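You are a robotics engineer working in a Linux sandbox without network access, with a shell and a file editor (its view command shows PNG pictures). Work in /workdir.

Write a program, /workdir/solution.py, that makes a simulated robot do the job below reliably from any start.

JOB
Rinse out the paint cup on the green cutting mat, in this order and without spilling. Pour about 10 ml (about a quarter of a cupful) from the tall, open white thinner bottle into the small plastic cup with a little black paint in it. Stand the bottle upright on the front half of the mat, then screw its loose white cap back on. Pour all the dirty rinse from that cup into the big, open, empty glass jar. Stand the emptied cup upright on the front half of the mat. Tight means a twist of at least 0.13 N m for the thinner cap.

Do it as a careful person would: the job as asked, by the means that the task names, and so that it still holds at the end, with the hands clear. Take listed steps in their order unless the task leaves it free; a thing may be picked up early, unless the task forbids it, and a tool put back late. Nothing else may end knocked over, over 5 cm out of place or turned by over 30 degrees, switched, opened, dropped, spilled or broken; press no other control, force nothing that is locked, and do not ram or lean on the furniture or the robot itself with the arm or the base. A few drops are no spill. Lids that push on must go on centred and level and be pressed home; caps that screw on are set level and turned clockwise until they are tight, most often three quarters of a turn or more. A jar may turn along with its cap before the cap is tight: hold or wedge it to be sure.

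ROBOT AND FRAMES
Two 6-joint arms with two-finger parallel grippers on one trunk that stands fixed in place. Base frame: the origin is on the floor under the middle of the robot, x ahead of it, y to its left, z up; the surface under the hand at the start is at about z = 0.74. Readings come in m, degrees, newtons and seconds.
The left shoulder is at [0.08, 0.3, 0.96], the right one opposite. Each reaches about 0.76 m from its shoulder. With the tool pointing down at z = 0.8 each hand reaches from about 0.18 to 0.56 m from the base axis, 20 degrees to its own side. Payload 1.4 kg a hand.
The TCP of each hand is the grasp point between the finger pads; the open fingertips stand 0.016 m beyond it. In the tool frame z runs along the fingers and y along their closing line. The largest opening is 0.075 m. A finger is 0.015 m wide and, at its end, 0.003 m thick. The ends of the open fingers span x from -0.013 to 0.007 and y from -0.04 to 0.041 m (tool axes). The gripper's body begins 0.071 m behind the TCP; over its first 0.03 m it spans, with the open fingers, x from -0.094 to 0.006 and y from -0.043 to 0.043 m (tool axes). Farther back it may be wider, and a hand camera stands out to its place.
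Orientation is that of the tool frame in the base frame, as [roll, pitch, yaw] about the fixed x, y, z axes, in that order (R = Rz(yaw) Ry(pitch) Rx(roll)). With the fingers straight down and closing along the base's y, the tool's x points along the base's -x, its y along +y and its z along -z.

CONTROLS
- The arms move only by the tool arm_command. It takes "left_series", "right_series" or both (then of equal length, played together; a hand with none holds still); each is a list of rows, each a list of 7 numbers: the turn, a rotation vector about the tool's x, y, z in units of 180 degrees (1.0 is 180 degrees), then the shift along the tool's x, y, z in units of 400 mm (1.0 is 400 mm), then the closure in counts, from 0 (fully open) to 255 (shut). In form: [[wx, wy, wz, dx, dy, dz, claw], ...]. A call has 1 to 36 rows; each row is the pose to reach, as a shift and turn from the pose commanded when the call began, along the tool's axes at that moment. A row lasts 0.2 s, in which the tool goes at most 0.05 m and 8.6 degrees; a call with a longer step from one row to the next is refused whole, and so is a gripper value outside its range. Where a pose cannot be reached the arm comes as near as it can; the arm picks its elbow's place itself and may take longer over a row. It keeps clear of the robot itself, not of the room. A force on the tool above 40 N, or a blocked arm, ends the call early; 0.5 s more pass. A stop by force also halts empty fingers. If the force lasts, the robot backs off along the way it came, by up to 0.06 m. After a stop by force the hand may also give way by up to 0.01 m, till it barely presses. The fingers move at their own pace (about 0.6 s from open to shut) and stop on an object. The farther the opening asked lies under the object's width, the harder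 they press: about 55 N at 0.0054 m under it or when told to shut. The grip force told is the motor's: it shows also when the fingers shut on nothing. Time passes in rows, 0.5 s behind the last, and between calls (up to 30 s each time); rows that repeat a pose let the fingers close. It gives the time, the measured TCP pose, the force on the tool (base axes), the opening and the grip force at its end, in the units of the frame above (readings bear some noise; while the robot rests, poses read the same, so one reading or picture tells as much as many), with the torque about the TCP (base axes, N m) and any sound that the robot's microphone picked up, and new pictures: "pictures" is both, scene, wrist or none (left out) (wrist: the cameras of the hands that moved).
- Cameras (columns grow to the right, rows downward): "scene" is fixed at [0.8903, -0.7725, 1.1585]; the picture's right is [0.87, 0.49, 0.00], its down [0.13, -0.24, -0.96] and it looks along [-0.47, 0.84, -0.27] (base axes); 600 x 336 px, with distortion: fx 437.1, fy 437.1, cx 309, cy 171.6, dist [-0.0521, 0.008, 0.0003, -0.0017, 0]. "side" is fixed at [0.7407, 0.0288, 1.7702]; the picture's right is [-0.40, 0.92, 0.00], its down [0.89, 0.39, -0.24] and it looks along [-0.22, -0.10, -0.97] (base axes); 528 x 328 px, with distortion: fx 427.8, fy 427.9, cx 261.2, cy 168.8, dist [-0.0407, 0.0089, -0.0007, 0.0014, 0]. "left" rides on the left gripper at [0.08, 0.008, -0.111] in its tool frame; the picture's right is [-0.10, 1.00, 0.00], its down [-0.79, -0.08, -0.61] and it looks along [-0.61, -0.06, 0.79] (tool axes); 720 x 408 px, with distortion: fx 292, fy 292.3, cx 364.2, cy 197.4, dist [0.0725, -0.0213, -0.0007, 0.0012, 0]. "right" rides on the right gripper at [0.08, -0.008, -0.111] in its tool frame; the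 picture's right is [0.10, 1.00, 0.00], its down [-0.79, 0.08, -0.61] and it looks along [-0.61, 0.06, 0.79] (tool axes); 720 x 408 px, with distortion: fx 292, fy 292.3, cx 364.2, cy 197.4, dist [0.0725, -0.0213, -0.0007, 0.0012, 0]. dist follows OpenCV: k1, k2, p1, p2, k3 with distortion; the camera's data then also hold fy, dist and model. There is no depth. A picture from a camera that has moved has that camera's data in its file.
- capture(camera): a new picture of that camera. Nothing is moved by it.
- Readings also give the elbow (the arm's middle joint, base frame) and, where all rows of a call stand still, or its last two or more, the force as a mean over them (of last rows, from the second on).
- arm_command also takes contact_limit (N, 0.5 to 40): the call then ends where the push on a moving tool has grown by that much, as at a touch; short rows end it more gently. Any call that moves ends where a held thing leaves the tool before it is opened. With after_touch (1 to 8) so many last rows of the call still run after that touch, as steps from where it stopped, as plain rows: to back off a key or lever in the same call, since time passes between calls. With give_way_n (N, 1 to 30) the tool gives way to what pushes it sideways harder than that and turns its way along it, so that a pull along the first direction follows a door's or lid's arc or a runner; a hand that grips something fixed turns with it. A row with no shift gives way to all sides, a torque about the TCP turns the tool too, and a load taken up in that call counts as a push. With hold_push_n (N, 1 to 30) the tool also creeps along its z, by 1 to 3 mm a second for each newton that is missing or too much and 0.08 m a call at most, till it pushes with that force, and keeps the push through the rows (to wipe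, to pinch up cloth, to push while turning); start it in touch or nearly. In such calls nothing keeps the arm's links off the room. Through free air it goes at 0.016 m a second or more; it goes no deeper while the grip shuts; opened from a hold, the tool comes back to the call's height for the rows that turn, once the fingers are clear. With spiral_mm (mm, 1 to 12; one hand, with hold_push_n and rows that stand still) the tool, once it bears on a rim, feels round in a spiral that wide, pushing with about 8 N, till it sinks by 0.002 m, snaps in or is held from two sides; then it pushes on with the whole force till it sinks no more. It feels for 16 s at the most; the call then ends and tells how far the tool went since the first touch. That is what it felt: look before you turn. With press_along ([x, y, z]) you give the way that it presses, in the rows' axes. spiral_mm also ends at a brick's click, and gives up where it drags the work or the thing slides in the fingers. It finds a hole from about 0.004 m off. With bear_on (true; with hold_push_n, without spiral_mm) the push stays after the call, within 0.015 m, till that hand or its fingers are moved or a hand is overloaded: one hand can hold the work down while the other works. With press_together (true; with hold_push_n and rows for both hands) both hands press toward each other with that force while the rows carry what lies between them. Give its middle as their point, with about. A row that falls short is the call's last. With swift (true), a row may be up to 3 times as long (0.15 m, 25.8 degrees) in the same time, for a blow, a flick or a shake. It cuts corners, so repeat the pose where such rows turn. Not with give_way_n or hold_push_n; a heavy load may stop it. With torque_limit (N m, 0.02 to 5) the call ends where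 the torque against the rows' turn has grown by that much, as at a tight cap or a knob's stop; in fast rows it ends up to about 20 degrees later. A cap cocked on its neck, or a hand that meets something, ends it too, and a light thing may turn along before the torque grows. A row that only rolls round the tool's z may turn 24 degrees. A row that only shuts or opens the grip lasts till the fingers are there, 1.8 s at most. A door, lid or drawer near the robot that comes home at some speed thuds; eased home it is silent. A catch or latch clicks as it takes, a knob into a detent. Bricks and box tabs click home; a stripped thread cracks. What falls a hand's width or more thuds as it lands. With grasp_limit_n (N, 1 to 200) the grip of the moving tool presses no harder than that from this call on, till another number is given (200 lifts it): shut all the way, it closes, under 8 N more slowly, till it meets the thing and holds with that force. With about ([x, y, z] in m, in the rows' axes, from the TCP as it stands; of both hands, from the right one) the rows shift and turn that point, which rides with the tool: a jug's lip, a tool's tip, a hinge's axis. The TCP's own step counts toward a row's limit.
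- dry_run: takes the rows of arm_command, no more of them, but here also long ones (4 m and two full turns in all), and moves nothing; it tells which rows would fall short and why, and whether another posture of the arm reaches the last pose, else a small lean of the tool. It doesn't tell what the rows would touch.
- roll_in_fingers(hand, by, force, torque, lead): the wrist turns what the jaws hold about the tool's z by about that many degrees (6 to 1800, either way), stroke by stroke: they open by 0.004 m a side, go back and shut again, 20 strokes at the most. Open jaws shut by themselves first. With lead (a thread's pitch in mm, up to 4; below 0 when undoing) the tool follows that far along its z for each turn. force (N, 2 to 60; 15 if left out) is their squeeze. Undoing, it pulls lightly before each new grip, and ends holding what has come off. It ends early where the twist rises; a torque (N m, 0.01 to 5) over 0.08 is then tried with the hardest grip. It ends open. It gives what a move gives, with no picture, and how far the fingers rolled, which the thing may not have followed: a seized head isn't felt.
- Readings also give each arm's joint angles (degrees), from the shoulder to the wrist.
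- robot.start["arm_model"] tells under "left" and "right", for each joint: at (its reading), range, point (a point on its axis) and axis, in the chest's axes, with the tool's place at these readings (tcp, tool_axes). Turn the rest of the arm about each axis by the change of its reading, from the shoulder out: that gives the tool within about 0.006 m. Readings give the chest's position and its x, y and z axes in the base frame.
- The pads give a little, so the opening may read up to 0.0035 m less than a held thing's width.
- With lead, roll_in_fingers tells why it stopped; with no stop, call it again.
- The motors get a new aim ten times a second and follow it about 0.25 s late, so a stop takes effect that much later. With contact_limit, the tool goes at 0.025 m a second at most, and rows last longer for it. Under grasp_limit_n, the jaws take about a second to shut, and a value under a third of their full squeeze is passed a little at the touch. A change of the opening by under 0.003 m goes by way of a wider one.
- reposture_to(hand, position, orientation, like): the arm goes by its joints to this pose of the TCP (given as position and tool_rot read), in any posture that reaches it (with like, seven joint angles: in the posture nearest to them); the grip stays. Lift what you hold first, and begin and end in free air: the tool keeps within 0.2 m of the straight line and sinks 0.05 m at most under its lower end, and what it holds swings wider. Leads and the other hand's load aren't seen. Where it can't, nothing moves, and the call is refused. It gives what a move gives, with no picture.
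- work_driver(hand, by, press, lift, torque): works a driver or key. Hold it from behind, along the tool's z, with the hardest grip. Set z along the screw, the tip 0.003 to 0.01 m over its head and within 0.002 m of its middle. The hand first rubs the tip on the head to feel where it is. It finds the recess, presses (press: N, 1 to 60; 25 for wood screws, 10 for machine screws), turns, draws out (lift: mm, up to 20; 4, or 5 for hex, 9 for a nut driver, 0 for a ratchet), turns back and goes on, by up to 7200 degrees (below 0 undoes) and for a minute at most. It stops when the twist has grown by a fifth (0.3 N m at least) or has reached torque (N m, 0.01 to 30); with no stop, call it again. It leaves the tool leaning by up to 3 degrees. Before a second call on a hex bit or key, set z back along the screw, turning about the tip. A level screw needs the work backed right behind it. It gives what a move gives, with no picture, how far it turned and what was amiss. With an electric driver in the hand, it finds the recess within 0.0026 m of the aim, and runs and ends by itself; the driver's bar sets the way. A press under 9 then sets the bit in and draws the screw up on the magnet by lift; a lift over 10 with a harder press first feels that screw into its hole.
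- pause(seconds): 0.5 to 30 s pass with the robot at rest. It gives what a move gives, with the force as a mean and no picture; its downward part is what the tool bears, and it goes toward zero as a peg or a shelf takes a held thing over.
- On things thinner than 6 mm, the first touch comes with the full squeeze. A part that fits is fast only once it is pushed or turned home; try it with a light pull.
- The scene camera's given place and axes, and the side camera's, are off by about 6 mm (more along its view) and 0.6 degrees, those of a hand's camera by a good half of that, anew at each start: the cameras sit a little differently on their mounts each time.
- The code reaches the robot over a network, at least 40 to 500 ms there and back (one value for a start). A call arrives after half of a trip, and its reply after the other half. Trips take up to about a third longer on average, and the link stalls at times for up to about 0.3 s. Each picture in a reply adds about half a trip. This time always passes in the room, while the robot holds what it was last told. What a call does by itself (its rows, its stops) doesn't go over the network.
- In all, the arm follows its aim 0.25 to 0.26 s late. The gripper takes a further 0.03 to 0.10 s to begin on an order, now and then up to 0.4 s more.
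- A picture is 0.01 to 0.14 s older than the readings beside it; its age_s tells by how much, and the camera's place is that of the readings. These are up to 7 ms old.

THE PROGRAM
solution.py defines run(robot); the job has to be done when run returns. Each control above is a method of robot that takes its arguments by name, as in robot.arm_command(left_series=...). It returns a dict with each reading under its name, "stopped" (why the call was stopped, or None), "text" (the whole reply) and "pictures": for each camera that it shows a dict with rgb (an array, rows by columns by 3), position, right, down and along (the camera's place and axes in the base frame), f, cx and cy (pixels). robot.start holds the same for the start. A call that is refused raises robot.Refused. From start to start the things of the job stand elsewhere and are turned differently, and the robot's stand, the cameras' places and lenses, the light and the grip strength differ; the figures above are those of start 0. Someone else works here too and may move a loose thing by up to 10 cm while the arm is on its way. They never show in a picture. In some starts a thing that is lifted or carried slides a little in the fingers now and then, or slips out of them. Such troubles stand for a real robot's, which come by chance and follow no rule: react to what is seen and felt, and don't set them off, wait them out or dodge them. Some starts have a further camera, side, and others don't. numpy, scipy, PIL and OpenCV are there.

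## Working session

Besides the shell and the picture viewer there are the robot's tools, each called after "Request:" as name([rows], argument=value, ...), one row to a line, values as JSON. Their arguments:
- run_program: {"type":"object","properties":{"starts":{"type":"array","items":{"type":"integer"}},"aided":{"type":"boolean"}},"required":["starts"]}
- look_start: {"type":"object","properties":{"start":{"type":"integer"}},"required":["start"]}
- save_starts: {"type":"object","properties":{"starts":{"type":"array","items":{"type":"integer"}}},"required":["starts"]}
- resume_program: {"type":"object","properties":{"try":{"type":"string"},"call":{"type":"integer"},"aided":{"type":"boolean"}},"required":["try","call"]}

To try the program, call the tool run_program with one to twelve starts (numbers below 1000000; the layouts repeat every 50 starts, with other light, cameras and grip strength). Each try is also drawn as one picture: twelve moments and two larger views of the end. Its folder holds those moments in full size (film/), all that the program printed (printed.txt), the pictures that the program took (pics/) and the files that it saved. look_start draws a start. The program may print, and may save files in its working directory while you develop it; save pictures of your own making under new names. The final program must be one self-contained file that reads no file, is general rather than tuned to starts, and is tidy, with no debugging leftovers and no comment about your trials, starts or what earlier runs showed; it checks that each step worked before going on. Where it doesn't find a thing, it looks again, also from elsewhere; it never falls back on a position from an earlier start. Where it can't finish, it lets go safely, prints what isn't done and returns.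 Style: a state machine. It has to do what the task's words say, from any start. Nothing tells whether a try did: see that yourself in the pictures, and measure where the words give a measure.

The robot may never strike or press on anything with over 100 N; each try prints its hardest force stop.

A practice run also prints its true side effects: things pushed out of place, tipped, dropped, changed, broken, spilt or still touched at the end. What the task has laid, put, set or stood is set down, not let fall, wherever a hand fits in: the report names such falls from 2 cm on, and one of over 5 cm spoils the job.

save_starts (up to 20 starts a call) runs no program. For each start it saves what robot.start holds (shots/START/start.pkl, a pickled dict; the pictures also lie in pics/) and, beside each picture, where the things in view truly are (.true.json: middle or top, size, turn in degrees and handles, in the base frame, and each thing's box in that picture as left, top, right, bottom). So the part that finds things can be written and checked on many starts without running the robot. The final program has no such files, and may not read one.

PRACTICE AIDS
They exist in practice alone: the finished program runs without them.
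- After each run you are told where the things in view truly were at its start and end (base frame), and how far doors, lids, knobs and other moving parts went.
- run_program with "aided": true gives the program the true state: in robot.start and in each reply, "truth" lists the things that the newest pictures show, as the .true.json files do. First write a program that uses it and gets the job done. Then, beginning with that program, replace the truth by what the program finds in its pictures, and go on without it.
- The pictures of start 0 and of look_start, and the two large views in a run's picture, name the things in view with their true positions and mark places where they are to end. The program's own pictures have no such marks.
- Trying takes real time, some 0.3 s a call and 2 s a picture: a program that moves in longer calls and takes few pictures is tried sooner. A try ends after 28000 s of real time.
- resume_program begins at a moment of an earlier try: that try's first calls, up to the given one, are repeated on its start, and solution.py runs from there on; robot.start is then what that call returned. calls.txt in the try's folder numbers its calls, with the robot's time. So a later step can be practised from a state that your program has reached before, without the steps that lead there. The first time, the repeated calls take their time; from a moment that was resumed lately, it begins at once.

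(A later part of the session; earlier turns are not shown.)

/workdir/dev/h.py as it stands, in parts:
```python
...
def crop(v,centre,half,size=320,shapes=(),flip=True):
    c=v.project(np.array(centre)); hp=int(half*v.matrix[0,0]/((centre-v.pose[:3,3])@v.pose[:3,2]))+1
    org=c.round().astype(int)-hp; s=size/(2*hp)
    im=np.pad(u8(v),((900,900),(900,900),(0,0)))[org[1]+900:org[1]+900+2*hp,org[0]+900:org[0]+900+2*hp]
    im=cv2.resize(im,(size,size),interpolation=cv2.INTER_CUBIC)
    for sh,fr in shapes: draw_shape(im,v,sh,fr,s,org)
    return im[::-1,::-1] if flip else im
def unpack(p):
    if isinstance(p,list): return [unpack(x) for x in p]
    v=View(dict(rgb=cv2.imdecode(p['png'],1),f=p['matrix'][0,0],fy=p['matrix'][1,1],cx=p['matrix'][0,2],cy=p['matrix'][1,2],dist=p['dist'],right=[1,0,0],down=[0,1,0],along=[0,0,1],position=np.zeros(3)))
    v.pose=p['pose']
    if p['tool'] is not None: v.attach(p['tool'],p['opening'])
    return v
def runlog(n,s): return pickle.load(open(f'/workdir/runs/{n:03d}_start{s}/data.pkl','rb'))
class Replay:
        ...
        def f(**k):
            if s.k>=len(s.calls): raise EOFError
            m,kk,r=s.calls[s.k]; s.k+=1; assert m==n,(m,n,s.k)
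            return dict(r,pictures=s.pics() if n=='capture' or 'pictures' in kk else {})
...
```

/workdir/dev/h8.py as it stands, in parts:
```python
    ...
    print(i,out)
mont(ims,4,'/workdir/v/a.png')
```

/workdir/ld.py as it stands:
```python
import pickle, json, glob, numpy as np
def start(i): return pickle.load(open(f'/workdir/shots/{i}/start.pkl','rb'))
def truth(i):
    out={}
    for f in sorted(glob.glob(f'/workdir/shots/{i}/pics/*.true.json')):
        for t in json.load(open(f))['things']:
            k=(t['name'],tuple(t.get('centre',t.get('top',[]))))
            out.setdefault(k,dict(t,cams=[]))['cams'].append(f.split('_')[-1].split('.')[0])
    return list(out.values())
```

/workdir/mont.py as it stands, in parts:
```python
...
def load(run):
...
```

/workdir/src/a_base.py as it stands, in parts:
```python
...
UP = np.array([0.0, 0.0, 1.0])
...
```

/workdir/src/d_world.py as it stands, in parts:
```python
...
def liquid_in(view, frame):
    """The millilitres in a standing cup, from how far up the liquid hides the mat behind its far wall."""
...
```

View /workdir/runs/009_start8/film.png

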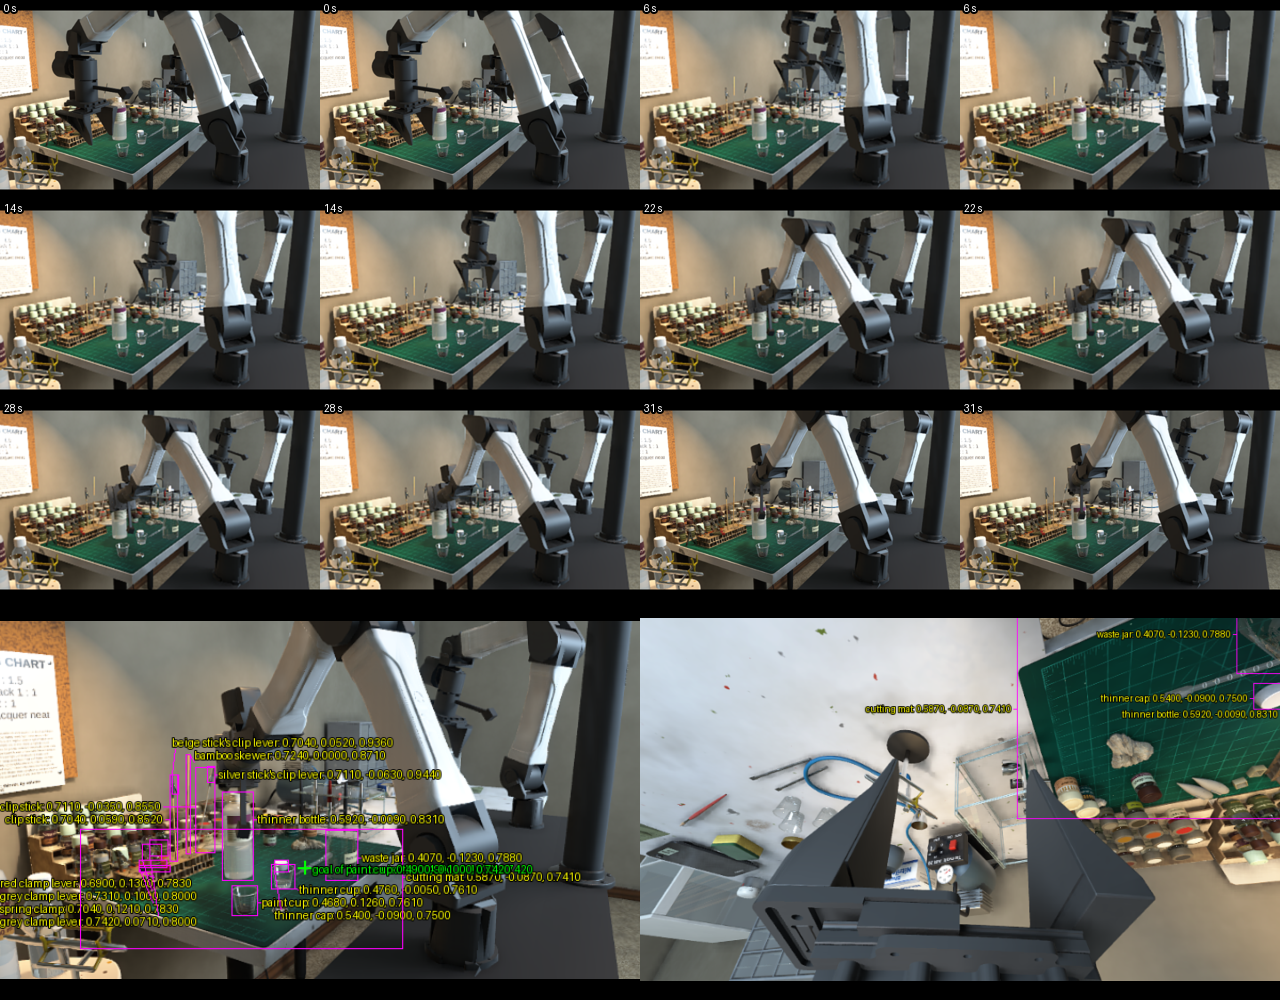

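Request:
run_program(starts=[0,2,3])

```text
start 0: the program ran to its end; ended at 144 s after 80 calls; force stops 0; side effects: none; picture: runs/010_start0/film.png
truly, at the start (base frame, m): thinner bottle middle [0.692, -0.011, 0.831], turned 61.0 degrees; paint cup middle [0.568, 0.123, 0.761], turned -71.0 degrees; green cutting mat top [0.59, -0.1, 0.742], turned -90.0 degrees; waste jar middle [0.512, -0.113, 0.788], turned 138.0 degrees; spare airbrush middle [0.566, 0.452, 0.829], turned -68.0 degrees; spare airbrush holder middle [0.567, 0.438, 0.793], turned -90.0 degrees; spare airbrush middle [0.598, -0.418, 0.82], turned 162.0 degrees; pipette bulb middle [0.583, -0.202, 0.754], slid to -0.0 (shut 0.0, open 0.005); airbrush cup lid middle [0.514, 0.098, 0.745], turned -90.0 degrees; pipette middle [0.585, -0.143, 0.746], turned 88.0 degrees; spare airbrush middle [0.645, -0.418, 0.82], turned 162.0 degrees; bottle cap middle [0.672, 0.414, 0.868], turned -90.0 degrees; water bottle middle [0.672, 0.414, 0.807], turned -90.0 degrees; cotton wad middle [0.675, -0.256, 0.75]; spare airbrush middle [0.696, -0.418, 0.82], turned 162.0 degrees; airbrush holder middle [0.523, -0.596, 0.791], turned -90.0 degrees
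truly, at the end (base frame, m): thinner bottle middle [0.508, -0.295, 0.831], turned 75.0 degrees; paint cup middle [0.568, 0.123, 0.761], turned -71.0 degrees; green cutting mat top [0.59, -0.1, 0.742], turned -90.0 degrees; waste jar middle [0.512, -0.113, 0.788], turned 138.0 degrees; pipette bulb middle [0.583, -0.202, 0.754], slid to -0.0 (shut 0.0, open 0.005); pipette middle [0.585, -0.143, 0.746], turned 88.0 degrees; cotton wad middle [0.675, -0.256, 0.75]; spare airbrush middle [0.598, -0.418, 0.82], turned 162.0 degrees; thinner cap middle [0.64, -0.09, 0.75], turned -90.0 degrees; thinner cup middle [0.576, -0.005, 0.761], turned -130.0 degrees; spare airbrush middle [0.645, -0.418, 0.82], turned 162.0 degrees; cutting mat middle [0.687, -0.087, 0.741], turned -90.0 degrees; paint cap middle [0.727, -0.361, 0.788], turned -142.0 degrees; spare airbrush middle [0.696, -0.418, 0.82], turned 162.0 degrees; primer jar middle [0.727, -0.361, 0.768], turned -142.0 degrees; paint cap middle [0.77, -0.23, 0.783], turned -90.0 degrees
truly, parts that move: pipette bulb slides from 0 (shut) to 5 (open) mm: -0 at the start, -0 to -0 on the way, -0 at the end; beige stick's clip lever turns from 0 (shut) to 20 (open) degrees: -0 at the start, -0 to -0 on the way, -0 at the end; silver stick's clip lever turns from 0 (shut) to 20 (open) degrees: -0 at the start, -0 to -0 on the way, -0 at the end; red clamp lever turns from 0 (shut) to 40 (open) degrees: -0 at the start, -0 to -0 on the way, -0 at the end; grey clamp lever turns from 0 (shut) to 40 (open) degrees: -0 at the start, -0 to -0 on the way, -0 at the end; grey clamp lever turns from 0 (shut) to 40 (open) degrees: -0 at the start, -0 to -0 on the way, -0 at the end; grey clamp lever turns from 0 (shut) to 40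 (open) degrees: -0 at the start, -0 to -0 on the way, -0 at the end; grey clamp lever turns from 0 (shut) to 40 (open) degrees: -0 at the start, -0 to -0 on the way, -0 at the end
; getattr(j, s)()
                      ~~~~~~~~~~~~~^^
  File "solution.py", line 1368, in stand_bottle
    self.put_down(arm, decided(plan_bottle_site(self.space(arm), self.body.right), "stand the bottle"))
    ~~~~~~~~~~~~~^^^^^^^^^^^^^^^^^^^^^^^^^^^^^^^^^^^^^^^^^^^^^^^^^^^^^^^^^^^^^^^^^^^^^^^^^^^^^^^^^^^^^^
  File "solution.py", line 1298, in put_down
    self.confirm(name, body.look(arm))
    ~~~~~~~~~~~~^^^^^^^^^^^^^^^^^^^^^^
  File "solution.py", line 1247, in confirm
    raise Setback(f"the {name} is no longer where it stood")
<run_path>.Setback: the bottle is no longer where it stood

start 2: the program ran to its end; ended at 314 s after 191 calls; force stops 0; side effects: thinner is still touched; picture: runs/010_start2/film.png
truly, at the start (base frame, m): thinner bottle middle [0.647, -0.013, 0.831], turned 124.0 degrees; paint cup middle [0.521, 0.072, 0.761], turned -110.0 degrees; green cutting mat top [0.54, -0.1, 0.742], turned -90.0 degrees; waste jar middle [0.44, -0.138, 0.788], turned -179.0 degrees; spare airbrush middle [0.548, -0.418, 0.82], turned 162.0 degrees; spare airbrush middle [0.516, 0.452, 0.829], turned -68.0 degrees; spare airbrush holder middle [0.517, 0.438, 0.793], turned -90.0 degrees; pipette middle [0.535, -0.143, 0.746], turned 88.0 degrees; spare airbrush middle [0.595, -0.418, 0.82], turned 162.0 degrees; bottle cap middle [0.622, 0.414, 0.868], turned -90.0 degrees; airbrush cup lid middle [0.464, 0.098, 0.745], turned -90.0 degrees; water bottle middle [0.622, 0.414, 0.807], turned -90.0 degrees; cotton wad middle [0.625, -0.256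, 0.75]; spare airbrush middle [0.646, -0.418, 0.82], turned 162.0 degrees; paint cap middle [0.677, -0.361, 0.788], turned -142.0 degrees; acrylic thinner bottle middle [0.65, 0.465, 0.827], turned -82.0 degrees
truly, at the end (base frame, m): thinner bottle middle [0.45, -0.308, 0.831], turned 145.0 degrees; paint cup middle [0.521, 0.072, 0.761], turned -110.0 degrees; green cutting mat top [0.54, -0.1, 0.742], turned -90.0 degrees; waste jar middle [0.44, -0.138, 0.788], turned -179.0 degrees; thinner cap middle [0.449, -0.308, 0.916], turned -13.0 degrees; pipette bulb middle [0.533, -0.202, 0.754], slid to -0.0 (shut 0.0, open 0.005); spare airbrush middle [0.548, -0.418, 0.82], turned 162.0 degrees; pipette middle [0.535, -0.143, 0.746], turned 88.0 degrees; spare airbrush middle [0.595, -0.418, 0.82], turned 162.0 degrees; cotton wad middle [0.625, -0.257, 0.75]; spare airbrush middle [0.646, -0.418, 0.82], turned 162.0 degrees; paint cap middle [0.677, -0.361, 0.788], turned -142.0 degrees; primer jar middle [0.677, -0.361, 0.768], turned -142.0 degrees; airbrush stand middle [0.644, -0.461, 0.802], turned -90.0 degrees; spare airbrush middle [0.692, -0.418, 0.82], turned 162.0 degrees; paint cap middle [0.721, -0.336, 0.788], turned -142.0 degrees
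truly, parts that move: pipette bulb slides from 0 (shut) to 5 (open) mm: -0 at the start, -0 to -0 on the way, -0 at the end; beige stick's clip lever turns from 0 (shut) to 20 (open) degrees: -0 at the start, -0 to -0 on the way, -0 at the end; red clamp lever turns from 0 (shut) to 40 (open) degrees: -0 at the start, -0 to -0 on the way, -0 at the end; grey clamp lever turns from 0 (shut) to 40 (open) degrees: -0 at the start, -0 to -0 on the way, -0 at the end; grey clamp lever turns from 0 (shut) to 40 (open) degrees: -0 at the start, -0 to -0 on the way, -0 at the end; silver stick's clip lever turns from 0 (shut) to 20 (open) degrees: -0 at the start, -0 to -0 on the way, -0 at the end; grey clamp lever turns from 0 (shut) to 40 (open) degrees: -0 at the start, -0 to -0 on the way, -0 at the end; grey clamp lever turns from 0 (shut) to 40 (open) degrees: -0 at the start, -0 to -0 on the way, -0 at the end
                    ~~~~~~~~~~~~~^^
  File "solution.py", line 1409, in screw_cap
    reply = body.follow(arm, [tool(turn, z - 0.001) for turn in range(a + 5, b + 1, 5)], 0.8, learn=0)
  File "solution.py", line 739, in follow
    return self.play({arm: arm.timed(route, pace)}, **options)
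           ~~~~~~~~~^^^^^^^^^^^^^^^^^^^^^^^^^^^^^^^^^^^^^^^^^^
  File "solution.py", line 730, in play
    raise Setback(f"a move was stopped ({reply['stopped']})")
<run_path>.Setback: a move was stopped (stopped in row 9 (right hand): the held thing left the tool; the commanded pose is now the measured one)

start 3: the program ran to its end; ended at 280 s after 165 calls; force stops 0; side effects: thinner is still touched; thinner/cap is still touched; picture: runs/010_start3/film.png
truly, at the start (base frame, m): thinner bottle middle [0.655, 0.035, 0.831], turned -129.0 degrees; paint cup middle [0.525, 0.152, 0.761], turned -25.0 degrees; green cutting mat top [0.54, -0.05, 0.742], turned -90.0 degrees; waste jar middle [0.452, -0.038, 0.788], turned 85.0 degrees; spare airbrush middle [0.548, -0.368, 0.82], turned 162.0 degrees; airbrush cup lid middle [0.464, 0.148, 0.745], turned -90.0 degrees; spare airbrush middle [0.595, -0.368, 0.82], turned 162.0 degrees; spare airbrush middle [0.516, 0.502, 0.829], turned -68.0 degrees; spare airbrush holder middle [0.517, 0.488, 0.793], turned -90.0 degrees; spare airbrush middle [0.646, -0.368, 0.82], turned 162.0 degrees; pipette middle [0.535, -0.093, 0.746], turned 88.0 degrees; bottle cap middle [0.622, 0.464, 0.868], turned -90.0 degrees; airbrush middle [0.495, -0.558, 0.827], turned -76.0 degrees; cotton wad middle [0.625, -0.206, 0.75]; airbrush holder middle [0.473, -0.546, 0.791], turned -90.0 degrees; water bottle middle [0.622, 0.464, 0.807], turned -90.0 degrees
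truly, at the end (base frame, m): thinner bottle middle [0.455, -0.238, 0.831], turned -108.0 degrees; paint cup middle [0.525, 0.152, 0.761], turned -25.0 degrees; green cutting mat top [0.54, -0.05, 0.742], turned -90.0 degrees; waste jar middle [0.452, -0.038, 0.788], turned 85.0 degrees; thinner cap middle [0.454, -0.237, 0.916], turned -68.0 degrees; pipette bulb middle [0.533, -0.152, 0.754], slid to -0.0 (shut 0.0, open 0.005); pipette middle [0.535, -0.093, 0.746], turned 88.0 degrees; spare airbrush middle [0.548, -0.368, 0.82], turned 162.0 degrees; cotton wad middle [0.625, -0.207, 0.75]; spare airbrush middle [0.595, -0.368, 0.82], turned 162.0 degrees; spare airbrush middle [0.646, -0.368, 0.82], turned 162.0 degrees; paint cap middle [0.677, -0.311, 0.788], turned -142.0 degrees; primer jar middle [0.677, -0.311, 0.768], turned -142.0 degrees; paint cap middle [0.72, -0.18, 0.783], turned -90.0 degrees; paint cap middle [0.721, -0.286, 0.788], turned -142.0 degrees; spare airbrush middle [0.692, -0.368, 0.82], turned 162.0 degrees
truly, parts that move: beige stick's clip lever turns from 0 (shut) to 20 (open) degrees: -0 at the start, -0 to -0 on the way, -0 at the end; pipette bulb slides from 0 (shut) to 5 (open) mm: -0 at the start, -0 to -0 on the way, -0 at the end; silver stick's clip lever turns from 0 (shut) to 20 (open) degrees: -0 at the start, -0 to -0 on the way, -0 at the end; red clamp lever turns from 0 (shut) to 40 (open) degrees: -0 at the start, -0 to -0 on the way, -0 at the end; grey clamp lever turns from 0 (shut) to 40 (open) degrees: -0 at the start, -0 to -0 on the way, -0 at the end; grey clamp lever turns from 0 (shut) to 40 (open) degrees: -0 at the start, -0 to -0 on the way, -0 at the end; grey clamp lever turns from 0 (shut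) to 40 (open) degrees: -0 at the start, -0 to -0 on the way, -0 at the end; grey clamp lever turns from 0 (shut) to 40 (open) degrees: -0 at the start, -0 to -0 on the way, -0 at the end
                    ~~~~~~~~~~~~~^^
  File "solution.py", line 1409, in screw_cap
    reply = body.follow(arm, [tool(turn, z - 0.001) for turn in range(a + 5, b + 1, 5)], 0.8, learn=0)
  File "solution.py", line 739, in follow
    return self.play({arm: arm.timed(route, pace)}, **options)
           ~~~~~~~~~^^^^^^^^^^^^^^^^^^^^^^^^^^^^^^^^^^^^^^^^^^
  File "solution.py", line 730, in play
    raise Setback(f"a move was stopped ({reply['stopped']})")
<run_path>.Setback: a move was stopped (stopped in row 9 (right hand): the held thing left the tool; the commanded pose is now the measured one)
```

```bash
cd /workdir && cut -c1-170 runs/010_start2/log.txt | head -120
```

```text
0 c0 STATE begin
1 c2 things bottle [649.4 -14.3] cap [591.8 -91.6] cup [523.6 70.7] spare cup [528.6 -5.9] jar [442.5 -139.3]
2 c2 STATE take_bottle
3 c5 confirm bottle True 0.69 [-0.35 0.88 0.75]
4 c7 confirm bottle False 0.59 [-0.1 -0.2 2.4]
5 c8 settle [0.9 -1.8 6.2] [-0.57 -0.63 -0.35]
6 c9 settle [0.1 0.7 2.8] [0.08 -0.27 -0.18]
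7 c10 settle [-0.3 -0.2 -2.2] [0.06 0.05 -0.04]
8 c11 confirm bottle False 0.61 [-1.8 -3.0 1.6]
9 c12 grasped bottle 60.10
10 c14 grip bottle 0.58 [-2.5 -0.4 1.6 0.1 -1.4 -0.2]
11 c14 STATE pour_thinner
12 c18 confirm cup True 0.94 [-0.09 -0.28 0.08]
13 c19 grip bottle 0.50 [-0.25 0.01 -0.94 -0.05 0.91 0.13]
14 c19 pour Pour(heading=260, spin=112.77737517668076) 8.21
15 c21 level 45.50 66 66.15 0.09
16 c23 level 47.10 68 68.02 -3.35
17 c25 level 48.70 70 70.16 0.54
18 c27 level 50.20 72 72.02 1.54
19 c29 level 51.80 74 74.01 1.63
20 c31 level 53.40 76 76.07 1.08
21 c33 level 54.80 76.70 77.07 0.81
22 c35 level 55.90 77.40 77.28 0.90
23 c37 level 57.30 78.10 78.26 1.08
24 c39 level 58.50 78.80 79.01 0.90
25 c41 level 59.60 79.50 79.26 0.90
26 c43 level 61.00 80.20 80.35 0.99
27 c45 level 62.20 80.90 80.97 0.90
28 c47 level 63.60 81.60 81.55 -3.02
29 c49 level 65.00 82.30 82.52 1.36
30 c51 level 66.20 82.30 82.54 1.27
31 c53 level 67.30 83.00 83.12 0.72
32 c55 level 68.70 83.70 84.04 0.72
33 c57 level 69.90 84.40 84.33 0.81
34 c59 level 71.20 85.10 84.93 0.81
35 c61 level 72.70 85.80 86.03 1.54
36 c63 level 73.70 85.80 85.92 -2.51
37 c65 level 75.10 86.50 86.38 0.54
38 c67 level 76.10 86.50 86.59 2.38
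39 c69 level 77.10 86.50 86.57 4.78
40 c71 level 78.20 86.50 86.60 7.40
41 c73 level 80.50 65 65 8.65
42 c75 STATE stand_bottle
43 c78 grip bottle 0.52 [0.1 -0.3 1.9 0.1 -1.1 -0.2]
44 c79 settle [-0.2 -0.5 3.6] [-0.10 -0.39 0.06]
45 c80 settle [0.7 -1.6 4.5] [-0.43 -0.23 -0.31]
46 c81 settle [0.5 -0.8 2.3] [-0.57 -0.30 0.15]
47 c83 down [2.7 -5.2 5.6] 1.37 [0.1 -1.1 2.7]
48 c86 confirm bottle False 0.43 [-0.7 0.6 -2.1]
49 c86 STATE take_cap
50 c89 confirm cap True 0.84 [-0.09 0.38 0.32]
51 c90 settle [-2.0 -1.0 1.8] [-0.16 -0.10 0.23]
52 c91 settle [-2.5 -0.5 -3.6] [-0.15 0.52 0.03]
53 c92 settle [-0.9 0.1 -1.4] [-0.08 0.45 -0.09]
54 c93 settle [-0.20 -0.22 0.37] [0.05 -0.19 -0.05]
55 c94 confirm cap True 0.76 [0.40 -0.06 0.02]
56 c95 grasped cap 29.30
57 c97 grip cap 0.62 [0.9 -0.1 -1.3 0.8 2.3 -0.4]
58 c97 STATE screw_cap
59 c100 confirm bottle True 0.59 [2.4 3.6 0.8]
60 c102 confirm bottle False 0.45 [-1.7 -1.6 -0.9]
61 c103 settle [2.5 -2.8 1.2] [-2.3 -0.9 0.5]
62 c104 settle [0.4 -0.7 4.1] [-1.7 -1.0 -0.0]
63 c105 settle [2.4 -2.6 3.5] [-1.5 -0.5 0.1]
64 c106 settle [-0.2 -1.1 1.9] [-0.34 -0.37 -0.12]
65 c107 confirm bottle False 0.51 [3.5 1.5 0.6]
66 c108 grasped bottle 58.50
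67 c110 grip cap 0.56 [-0.04 -0.09 -0.08 0.47 0.34 -0.27]
68 c112 grip cap 0.59 [-0.04 -0.34 0.19 0.51 0.96 -0.27]
69 c112 neck 0.41 [-2.8 -2.9 0.0] [True, True]
70 c113 settle [0.69 0.28 0.83] [0.04 -0.21 0.04]
71 c114 settle [0.4 0.4 2.8] [0.00 -0.45 0.14]
72 c115 settle [-1.1 -0.2 -1.8] [0.12 0.46 0.02]
73 c116 settle [-0.12 -0.10 0.70] [0.06 -0.40 -0.21]
74 c117 seat [0.0 -0.1 183.7] 0.41 [0.5 0.0 1.1] [0.01 0.04 0.01] [-0.01 0.05 0.01] 29.30
75 c119 seat [-1.0 0.7 174.8] 0.48 [-2.1 0.1 -0.6] [0.03 0.05 0.00] [-0.03 0.01 -0.02] 29.30
76 c121 seat [0.3 0.3 174.2] 0.15 [0.80 -0.30 0.10] [0.03 0.05 0.03] [0.01 0.06 -0.01] 29.30
77 c123 seat [0.4 -1.3 171.4] 0.30 [2.6 -0.1 1.4] [-0.09 0.00 -0.01] [0.04 0.06 -0.02] 29.30
78 c125 seat [0.2 -0.7 168.9] 0.38 [2.0 -0.2 5.5] [-0.21 -0.18 -0.05] [0.07 0.27 0.07] 29.30
79 c126 half [-0.21 -0.10 0.08] [0.12 0.21 0.00] []
80 c127 half [-0.17 0.11 0.07] [0.06 -0.03 0.00] []
81 c128 stroke [0.1 -0.7 168.2] 0.51 [4.0 -1.0 3.6] [-0.17 0.11 0.07] [0.06 -0.03 0.00] 29.30
82 c132 settle [-0.58 -0.19 -0.41] [0.19 0.25 0.03]
83 c134 half [0.07 -0.07 0.06] [0.03 0.03 0.00] []
84 c135 half [-0.10 -0.03 0.10] [0.06 0.07 -0.02] []
85 c136 stroke [0.8 0.1 166.9] 0.48 [1.3 -0.9 1.6] [-0.10 -0.03 0.10] [0.06 0.07 -0.02] 29.60
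86 c140 settle [0.28 0.26 -0.57] [-0.08 0.08 -0.10]
87 c142 half [-0.02 0.08 0.11] [0.05 -0.07 -0.01] []
88 c143 half [-0.04 0.05 0.10] [0.04 -0.01 -0.06] []
89 c144 stroke [2.0 -0.3 165.9] 0.78 [3.9 0.1 1.7] [-0.04 0.05 0.10] [0.04 -0.01 -0.06] 29.60
90 c148 settle [-0.01 -0.13 -0.65] [0.08 0.14 0.24]
91 c150 half [0.00 0.10 0.09] [0.00 0.06 -0.07] []
92 c151 half [-0.09 -0.04 0.09] [0.13 0.21 0.03] []
93 c152 stroke [1.6 -0.3 164.6] 0.24 [3.9 -1.3 2.5] [-0.09 -0.04 0.09] [0.13 0.21 0.03] 29.30
94 c156 settle [0.9 -0.3 1.6] [0.01 -0.08 0.07]
95 c158 half [0.01 0.08 0.13] [0.13 0.03 0.03] []
96 c159 half [-0.01 -0.03 0.09] [0.15 0.03 -0.02] []
97 c160 stroke [2.1 -0.6 165.9] 0.70 [-2.7 -0.8 2.0] [-0.01 -0.03 0.09] [0.15 0.03 -0.02] 29.60
98 c164 settle [0.60 -0.27 0.09] [-0.00 -0.16 0.08]
99 c166 half [0.05 0.03 0.05] [0.06 0.10 -0.05] []
100 c167 half [0.07 -0.03 0.30] [0.07 0.24 -0.15] []
101 c168 stroke [2.0 -0.7 165.4] 0.57 [2.8 -1.2 3.1] [0.07 -0.03 0.30] [0.07 0.24 -0.15] 29.60
102 c172 settle [-1.1 0.4 -0.0] [0.08 0.06 -0.02]
103 c174 half [-0.03 0.00 0.53] [0.08 0.10 -0.35] []
104 c175 half [0.03 -0.06 0.42] [-0.11 -0.15 -0.34] []
105 c176 stroke [9.8 -2.5 165.2] 2.00 [4.7 -0.9 1.2] [0.03 -0.06 0.42] [-0.11 -0.15 -0.34] 28.50
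106 c180 settle [0.37 -0.01 0.53] [0.04 0.00 0.03]
107 c182 half [0.09 0.06 0.51] [-0.01 0.07 -0.41] []
108 c183 half [0.15 0.05 0.26] [-0.16 -0.40 -0.28] []
109 c184 stroke [12.4 -3.6 166.4] 2.68 [3.7 -3.1 0.3] [0.15 0.05 0.26] [-0.16 -0.40 -0.28] 25.40
110 c188 settle [0.10 0.54 0.40] [-0.08 -0.11 0.22]
111 c190 half [0.05 0.04 0.17] [0.07 -0.04 -0.17] []
112 c191 CRASH Traceback (most recent call last):
  File "solution.py", line 1473, in logged
    try: main(Spy(robot))
         ~~~~^^^^^^^^^^^^
  File "solution.py", line 1480, in main
    note('STATE', s); getattr(j, s)()
                      ~~~~~~~~~~~~~^^
  File "solution.py", line 1409, in screw_cap
```

```bash
cd /workdir && cut -c1-170 runs/010_start3/log.txt | grep -v settle | head -90; echo; cut -c1-170 runs/010_start0/log.txt | grep -v settle | head -50
```

```text
0 c0 STATE begin
1 c2 things bottle [657.6 31.6] cap [592.3 -43.4] cup [527.6 149.0] spare cup [529.0 42.4] jar [454.7 -41.1]
2 c2 STATE take_bottle
3 c5 confirm bottle True 0.67 [-0.4 1.4 0.7]
4 c7 confirm bottle False 0.50 [1.2 0.6 1.9]
7 c10 confirm bottle False 0.53 [-1.4 -3.6 0.6]
8 c11 grasped bottle 59.50
9 c13 grip bottle 0.53 [-1.1 -1.4 -0.1 0.1 0.2 -0.7]
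10 c13 STATE pour_thinner
11 c17 confirm cup True 0.95 [0.10 -0.34 -0.03]
12 c18 grip bottle 0.49 [0.35 -0.76 0.57 0.07 -0.76 -0.34]
13 c18 pour Pour(heading=280, spin=117.03795047223747) 4.46
14 c20 level 46.10 66 66.02 0.08
15 c22 level 47.90 68 68.46 0.16
16 c24 level 49.60 70 70.06 -0.08
17 c26 level 51.30 72 71.91 -0.24
18 c28 level 53.20 74 73.85 -0.08
19 c30 level 54.90 76 75.97 -0.41
20 c32 level 56.50 76.70 76.74 -0.16
21 c34 level 58.00 77.40 77.35 0.08
22 c36 level 59.60 78.10 78.33 0.16
23 c38 level 61.00 78.80 78.96 0.33
24 c40 level 62.30 79.50 79.41 -0.33
25 c42 level 63.80 80.20 80.27 -0.16
26 c44 level 65.40 80.90 80.83 -0.33
27 c46 level 66.90 81.60 81.82 -0.16
28 c48 level 68.30 82.30 82.35 -0.16
29 c50 level 69.90 83.00 83.25 -1.21
30 c52 level 71.20 83.70 83.62 -1.21
31 c54 level 72.80 84.40 84.04 -1.05
32 c56 level 74.30 85.10 85.07 -0.08
33 c58 level 75.50 85.10 85.10 -0.08
34 c60 level 77.00 85.80 85.91 0.08
35 c62 level 78.60 86.50 86.30 1.24
36 c64 level 80.00 86.50 86.64 2.79
37 c66 level 81.10 86.50 86.64 18.04
38 c68 level 83.90 65 65 9.23
39 c70 STATE stand_bottle
40 c72 grip bottle 0.51 [-0.6 -0.0 5.5 -0.0 -2.9 -0.0]
42 c75 down [3.7 -4.7 4.0] 1.33 [-0.5 0.8 2.6]
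43 c78 confirm bottle False 0.35 [0.3 1.6 -0.8]
44 c78 STATE take_cap
45 c81 confirm cap True 0.84 [0.31 0.22 -0.12]
50 c86 confirm cap True 0.69 [0.49 0.19 -0.21]
51 c87 grasped cap 29.60
52 c89 grip cap 0.74 [0.05 0.34 0.28 -0.35 -0.05 0.25]
53 c89 STATE screw_cap
54 c92 confirm bottle True 0.63 [-0.3 3.0 0.8]
55 c94 confirm bottle False 0.46 [-0.9 -1.0 2.3]
58 c97 confirm bottle False 0.46 [4.3 -0.3 -0.3]
59 c98 grasped bottle 59.50
60 c100 grip cap 0.66 [2.6 -0.3 0.7 0.1 1.8 -0.1]
61 c102 grip cap 0.62 [0.8 -0.3 -1.3 1.0 0.8 -0.8]
62 c102 neck 0.46 [-4.1 -1.5 0.0] [True, True]
67 c107 seat [0.4 0.1 182.7] 0.24 [-0.2 0.1 1.8] [-0.02 0.05 -0.01] [0.05 -0.02 -0.02] 29.60
68 c109 seat [0.5 0.7 177.5] 0.07 [1.0 -0.6 1.0] [0.04 0.06 0.03] [0.01 0.01 0.02] 29.60
69 c111 seat [-0.3 -0.0 173.3] 0.18 [-1.0 -0.9 0.6] [0.02 0.08 0.02] [-0.01 0.01 -0.05] 29.60
70 c113 seat [0.4 0.3 171.9] 0.01 [0.8 -1.0 2.1] [0.01 0.04 0.00] [0.04 0.04 0.01] 29.60
71 c115 seat [0.4 -1.0 168.5] 0.35 [1.0 -1.1 7.0] [-0.13 -0.01 0.00] [0.06 0.12 0.00] 29.60
72 c116 half [-0.15 0.11 0.09] [0.03 -0.02 0.01] []
73 c117 half [-0.13 -0.08 0.07] [0.11 0.05 -0.03] []
74 c118 stroke [-0.3 -0.8 167.5] 0.56 [-4.6 -1.7 2.1] [-0.13 -0.08 0.07] [0.11 0.05 -0.03] 29.60
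76 c124 half [0.00 0.14 0.08] [0.01 -0.18 -0.03] []
77 c125 half [-0.03 -0.11 0.09] [0.03 -0.05 -0.05] []
78 c126 stroke [2.4 -1.2 167.3] 0.61 [-2.6 -1.8 1.2] [-0.03 -0.11 0.09] [0.03 -0.05 -0.05] 29.20
80 c132 half [-0.02 0.02 0.11] [0.06 -0.02 0.00] []
81 c133 half [-0.01 -0.08 0.08] [0.03 0.01 -0.05] []
82 c134 stroke [1.2 -0.4 168.1] 0.19 [-1.3 -0.9 3.0] [-0.01 -0.08 0.08] [0.03 0.01 -0.05] 29.20
84 c140 half [0.03 0.01 0.08] [0.04 0.00 -0.05] []
85 c141 half [0.04 0.00 0.06] [0.00 -0.06 -0.05] []
86 c142 stroke [1.4 -0.4 168.7] 0.06 [-0.8 -1.1 3.5] [0.04 0.00 0.06] [0.00 -0.06 -0.05] 29.20
88 c148 half [-0.04 0.03 0.09] [0.12 0.07 0.00] []
89 c149 half [0.10 -0.03 0.09] [-0.01 0.16 0.03] []
90 c150 stroke [1.1 -0.7 168.9] 0.25 [-4.0 -1.9 2.1] [0.10 -0.03 0.09] [-0.01 0.16 0.03] 29.20
92 c156 half [-0.03 0.05 0.07] [0.10 0.16 0.02] []
93 c157 half [0.17 -0.11 0.27] [-0.08 0.05 -0.15] []
94 c158 stroke [1.4 -1.0 169.1] 0.20 [-2.9 -2.5 0.5] [0.17 -0.11 0.27] [-0.08 0.05 -0.15] 29.20
96 c164 half [0.12 0.03 0.14] [-0.02 -0.15 -0.07] []
97 c165 CRASH Traceback (most recent call last):
  File "solution.py", line 1473, in logged
    try: main(Spy(robot))
         ~~~~^^^^^^^^^^^^
  File "solution.py", line 1480, in main
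    note('STATE', s); getattr(j, s)()
                      ~~~~~~~~~~~~~^^
  File "solution.py", line 1409, in screw_cap
    reply = body.follow(arm, [tool(turn, z - 0.001) for turn in range(a + 5, b + 1, 5)], 0.8, learn=0)
  File "solution.py", line 739, in follow
    return self.play({arm: arm.timed(route, pace)}, **options)
           ~~~~~~~~~^^^^^^^^^^^^^^^^^^^^^^^^^^^^^^^^^^^^^^^^^^

0 c0 STATE begin
1 c2 things bottle [694.6 -13.5] cap [642.2 -92.5] cup [570.4 120.8] spare cup [578.8 -6.8] jar [514.4 -115.2]
2 c2 STATE take_bottle
3 c5 confirm bottle True 0.68 [-0.5 1.4 0.5]
4 c7 confirm bottle False 0.52 [-0.1 -0.0 1.7]
8 c11 confirm bottle False 0.51 [-0.1 -4.5 1.4]
9 c12 grasped bottle 59.10
10 c14 grip bottle 0.55 [-2.7 -0.6 0.1 0.1 -0.8 -0.2]
11 c14 STATE pour_thinner
12 c18 confirm cup True 0.92 [0.24 -0.48 -0.14]
13 c19 grip bottle 0.58 [0.1 -1.0 1.8 0.1 -0.5 -0.3]
14 c19 pour Pour(heading=250, spin=110.56991061425032) 3.81
15 c21 level 55.50 66 66.12 -0.16
16 c23 level 57.40 68 68.09 -0.32
17 c25 level 59.30 70 69.95 -0.40
18 c27 level 61.20 72 72.14 -0.08
19 c29 level 63.00 74 74.24 -0.16
20 c31 level 64.90 76 76.10 -0.32
21 c33 level 66.50 76.70 76.83 -0.40
22 c35 level 68.20 77.40 77.54 -0.32
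23 c37 level 69.90 78.10 77.88 -0.32
24 c39 level 71.70 78.80 78.91 -0.24
25 c41 level 73.30 79.50 79.61 -0.08
26 c43 level 74.90 80.20 80.33 -0.24
27 c45 level 76.40 80.90 80.92 -0.72
28 c47 level 78.10 81.60 81.31 -0.08
29 c49 level 79.70 82.30 82.37 -0.40
30 c51 level 81.40 83.00 83.10 -0.24
31 c53 level 83.00 83.70 83.81 -0.40
32 c55 level 84.70 84.40 84.49 -0.56
33 c57 level 86.40 85.10 84.79 -0.24
34 c59 level 88.10 85.80 85.89 -0.40
35 c61 level 89.80 86.50 86.34 0.32
36 c63 level 91.30 86.50 86.49 12.32
37 c65 level 94.00 65 65 10.48
38 c67 STATE stand_bottle
39 c70 grip bottle 0.51 [-0.6 -0.7 3.0 0.2 -1.9 -0.4]
44 c77 down [3.5 -6.2 8.5] 1.80 [-2.2 2.0 2.8]
45 c80 confirm bottle False 0.33 [2.0 1.8 0.9]
46 c80 CRASH Traceback (most recent call last):
  File "solution.py", line 1473, in logged
    try: main(Spy(robot))
         ~~~~^^^^^^^^^^^^
  File "solution.py", line 1480, in main
    note('STATE', s); getattr(j, s)()
                      ~~~~~~~~~~~~~^^
  File "solution.py", line 1368, in stand_bottle
    self.put_down(arm, decided(plan_bottle_site(self.space(arm), self.body.right), "stand the bottle"))
    ~~~~~~~~~~~~~^^^^^^^^^^^^^^^^^^^^^^^^^^^^^^^^^^^^^^^^^^^^^^^^^^^^^^^^^^^^^^^^^^^^^^^^^^^^^^^^^^^^^^
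  File "solution.py", line 1298, in put_down
```

```bash
cd /workdir && cat mont.py && cat > dev/k1.py <<'E'
from h import *
import re
for s in (0,2,3):
    d=runlog(10,s)
    keys=set()
    for i,(n,k,r) in enumerate(d['calls']):
        for line in r.get('text','').split('\n'):
            if not re.match(r'(left_|right_|chest|time|taken|(left|right) joints allow)',line): print(s,i,line[:150])
ims=[]
for s,idx in ((2,[15,16,37,38,39,40,41,14]),(3,[15,33,34,35,36,37,38]),(0,[15,33,34,35,36,37])):
    d=runlog(10,s)
    for i in idx[:7]:
        l=d['log'][i]
        if 'view' not in l: continue
        v=unpack(l['view']); f=l['frame']
        im=np.ascontiguousarray(crop(v,f[:3,3]+0.028*UP,0.042,220)); cv2.putText(im,f'{s}:{i} {liquid_in(v,f):.1f}',(2,14),0,0.5,(255,255,0)); ims.append(im)
    while len(ims)%7: ims.append(np.zeros_like(ims[0]))
rows=[np.hstack(ims[i:i+7]) for i in range(0,len(ims),7)]
cv2.imwrite('/workdir/v/a.png',np.vstack(rows)[...,::-1])
E
rm -f v/a.png; cd dev && python3 k1.py
```

```text
import sys, cv2, numpy as np
from ld import *
def mont(ims, cols, name):
    h=max(i.shape[0] for i in ims); w=max(i.shape[1] for i in ims)
    rows=(len(ims)+cols-1)//cols
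    o=np.zeros((rows*h,cols*w,3),np.uint8)
    for k,i in enumerate(ims):
        if i.ndim==2: i=np.dstack([i]*3)
        o[k//cols*h:k//cols*h+i.shape[0],k%cols*w:k%cols*w+i.shape[1]]=i
    cv2.imwrite(name,o[...,::-1])
def proj(c,P):
    P=np.atleast_2d(P)-np.array(c['position'])
    R=np.array([c['right'],c['down'],c['along']])
    q=P@R.T
    x=q[:,0]/q[:,2]; y=q[:,1]/q[:,2]
    k1,k2,p1,p2,k3=c['dist']; r=x*x+y*y; g=1+k1*r+k2*r*r+k3*r**3
    return np.c_[c['f']*(x*g+2*p1*x*y+p2*(r+2*x*x))+c['cx'], c['fy']*(y*g+p1*(r+2*y*y)+2*p2*x*y)+c['cy']]
def load(run):
    d=pickle.load(open(glob.glob(f'/workdir/runs/{run}*/data.pkl')[0],'rb'))
    last=d['start']
    for l in d['log']:
        if 'left_position' in l: last=l
        else:
            for k,v in last.items():
                if k not in l and k!='pictures': l[k]=v
    return d
0 77 left hand out of reach, approached as far as the arm can: row 1 (row 1: the arm is stretched; short by 0.0 m and 5.0 degrees)
2 83 left hand out of reach, approached as far as the arm can: row 1 (row 1: the arm can't take that pose from this posture; short by 0.0 m and 3.0 degrees
2 190 stopped in row 9 (right hand): the held thing left the tool; the commanded pose is now the measured one
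3 164 stopped in row 9 (right hand): the held thing left the tool; the commanded pose is now the measured one
```

View /workdir/v/a.png

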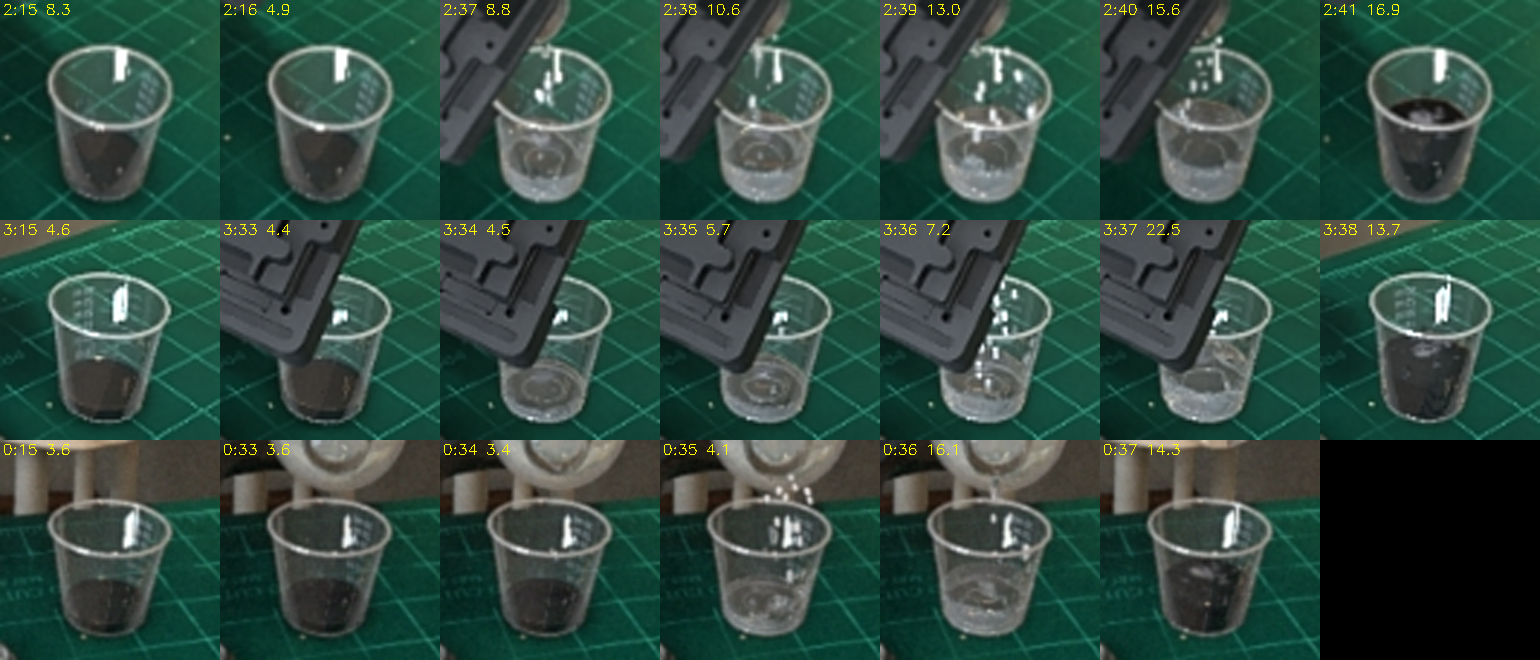

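```bash
cd /workdir && cp solution.py dev/solution_010.py && python3 - <<'E'
import pickle, numpy as np
d=pickle.load(open('runs/009_start8/data.pkl','rb'))
rows=d['calls'][-1][1]['left_series']
np.set_printoptions(suppress=True)
print((np.array(rows)*[180,180,180,400,400,400,1]).round(1)[:13])
open('solution.py','w').write('''
import numpy as np
from scipy.spatial.transform import Rotation as R
ROWS=%r
def T(r):
    m=np.eye(4); m[:3,:3]=R.from_rotvec(np.array(r[:3])*np.pi).as_matrix(); m[:3,3]=np.array(r[3:6])*0.4; return m
def run(robot):
    base=np.eye(4)
    for a in range(0,12,2):
        rows=[]
        for r in ROWS[a:a+2]:
            m=np.linalg.inv(base)@T(r); rows.append([*map(float,R.from_matrix(m[:3,:3]).as_rotvec()/np.pi),*map(float,m[:3,3]/0.4),255])
        base=T(ROWS[a+1])
        rep=robot.arm_command(left_series=rows,pictures='wrist')
        print(a,rep['time'],rep['stopped'],rep['left_position'],rep['left_gripper_width'],rep['left_gripper_force'],[(t.get('centre') or t.get('middle')) for t in rep.get('truth',[]) if t['name']=='thinner bottle'])
        if rep['stopped']: break
'''%rows)
E
```

```text
[[   0.     0.5    0.    -2.1    0.2   -1.5  255. ]
 [   0.     0.5    0.   -13.2    0.5   -5.2  255. ]
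 [   0.     0.5    0.   -29.9    0.8  -10.8  255. ]
 [   0.     0.4    0.   -46.6    1.2  -16.5  255. ]
 [   2.2    0.7    0.8  -42.6    4.8  -26.5  255. ]
 [   5.1    0.7    1.8  -38.9    9.2  -36.7  255. ]
 [   7.9    0.6    2.7  -35.1   13.6  -47.1  255. ]
 [  10.8    0.5    3.7  -31.3   17.9  -57.4  255. ]
 [  13.6    0.5    4.6  -27.4   22.4  -67.7  255. ]
 [  16.5    0.5    5.6  -23.5   26.8  -78.1  255. ]
 [  19.4    0.8    6.4  -17.9   30.9  -88.9  255. ]
 [  22.3    0.8    7.3  -14.    35.2  -99.5  255. ]
 [  25.2    0.7    8.1  -10.2   39.4 -110.1  255. ]]
```

Request:
resume_program(try="009_start8", call=13, aided=true)

```text
start 8: the program ran to its end; ended at 32 s after 3 calls; force stops 0; side effects: none; picture: runs/011_start8/film.png
truly, at the start (base frame, m): thinner bottle middle [0.586, -0.002, 0.831], turned -54.0 degrees; paint cup middle [0.468, 0.126, 0.761], turned 71.0 degrees; green cutting mat top [0.49, -0.1, 0.742], turned -90.0 degrees; waste jar middle [0.407, -0.123, 0.788], turned -91.0 degrees; spare airbrush middle [0.498, -0.418, 0.82], turned 162.0 degrees; spare airbrush middle [0.466, 0.452, 0.829], turned -68.0 degrees; spare airbrush holder middle [0.467, 0.438, 0.793], turned -90.0 degrees; spare airbrush middle [0.545, -0.418, 0.82], turned 162.0 degrees; bottle cap middle [0.572, 0.414, 0.868], turned -90.0 degrees; pipette middle [0.485, -0.143, 0.746], turned 88.0 degrees; cotton wad middle [0.575, -0.256, 0.75]; water bottle middle [0.572, 0.414, 0.807], turned -90.0 degrees; spare airbrush middle [0.596, -0.418, 0.82], turned 162.0 degrees; airbrush cup lid middle [0.414, 0.098, 0.745], turned -90.0 degrees; paint cap middle [0.627, -0.361, 0.788], turned -142.0 degrees; bottle cap middle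 [0.6, 0.465, 0.908], turned -82.0 degrees
truly, at the end (base frame, m): thinner bottle middle [0.594, -0.006, 0.831], turned -54.0 degrees; paint cup middle [0.468, 0.126, 0.761], turned 71.0 degrees; green cutting mat top [0.49, -0.1, 0.742], turned -90.0 degrees; waste jar middle [0.407, -0.123, 0.788], turned -91.0 degrees; beige stick's clip lever middle [0.704, 0.052, 0.936], turned to -0.0 degrees (shut 0.0, open 20.0); silver stick's clip lever middle [0.711, -0.063, 0.944], turned to -0.0 degrees (shut 0.0, open 20.0); clip stick middle [0.711, -0.035, 0.855], turned -90.0 degrees; clip stick middle [0.704, 0.059, 0.852], turned -90.0 degrees; bamboo skewer middle [0.724, 0.0, 0.871], turned -90.0 degrees; thinner cap middle [0.54, -0.09, 0.75], turned -90.0 degrees; thinner cup middle [0.476, -0.005, 0.761], turned -130.0 degrees; cutting mat middle [0.587, -0.087, 0.741], turned -90.0 degrees; grey clamp lever middle [0.742, 0.071, 0.8], turned to -0.0 degrees (shut 0.0, open 40.0); grey clamp lever middle [0.731, 0.1, 0.8], turned to -0.0 degrees (shut 0.0, open 40.0); spring clamp middle [0.742, 0.085, 0.793], turned -90.0 degrees; red clamp lever middle [0.69, 0.13, 0.783], turned to -0.0 degrees (shut 0.0, open 40.0)
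truly, parts that move: red clamp lever turns from 0 (shut) to 40 (open) degrees: -0 at the start, -0 to -0 on the way, -0 at the end; silver stick's clip lever turns from 0 (shut) to 20 (open) degrees: -0 at the start, -0 to -0 on the way, -0 at the end; grey clamp lever turns from 0 (shut) to 40 (open) degrees: -0 at the start, -0 to -0 on the way, -0 at the end; grey clamp lever turns from 0 (shut) to 40 (open) degrees: -0 at the start, -0 to -0 on the way, -0 at the end; grey clamp lever turns from 0 (shut) to 40 (open) degrees: -0 at the start, -0 to -0 on the way, -0 at the end; beige stick's clip lever turns from 0 (shut) to 20 (open) degrees: -0 at the start, -0 to -0 on the way, -0 at the end
0 29.4 None [0.595, -0.0018, 0.8734] 0.0587 34.8 [[0.583, 0.0, 0.853]]
2 31.0 None [0.6003, -0.0062, 0.9296] 0.0398 0.0 [[0.594, -0.006, 0.831]]
4 31.8 stopped in row 1 (left hand): the held thing left the tool; the commanded pose is now the measured one [0.6009, -0.0052, 0.9298] 0.0118 0.0 [[0.594, -0.006, 0.831]]
```

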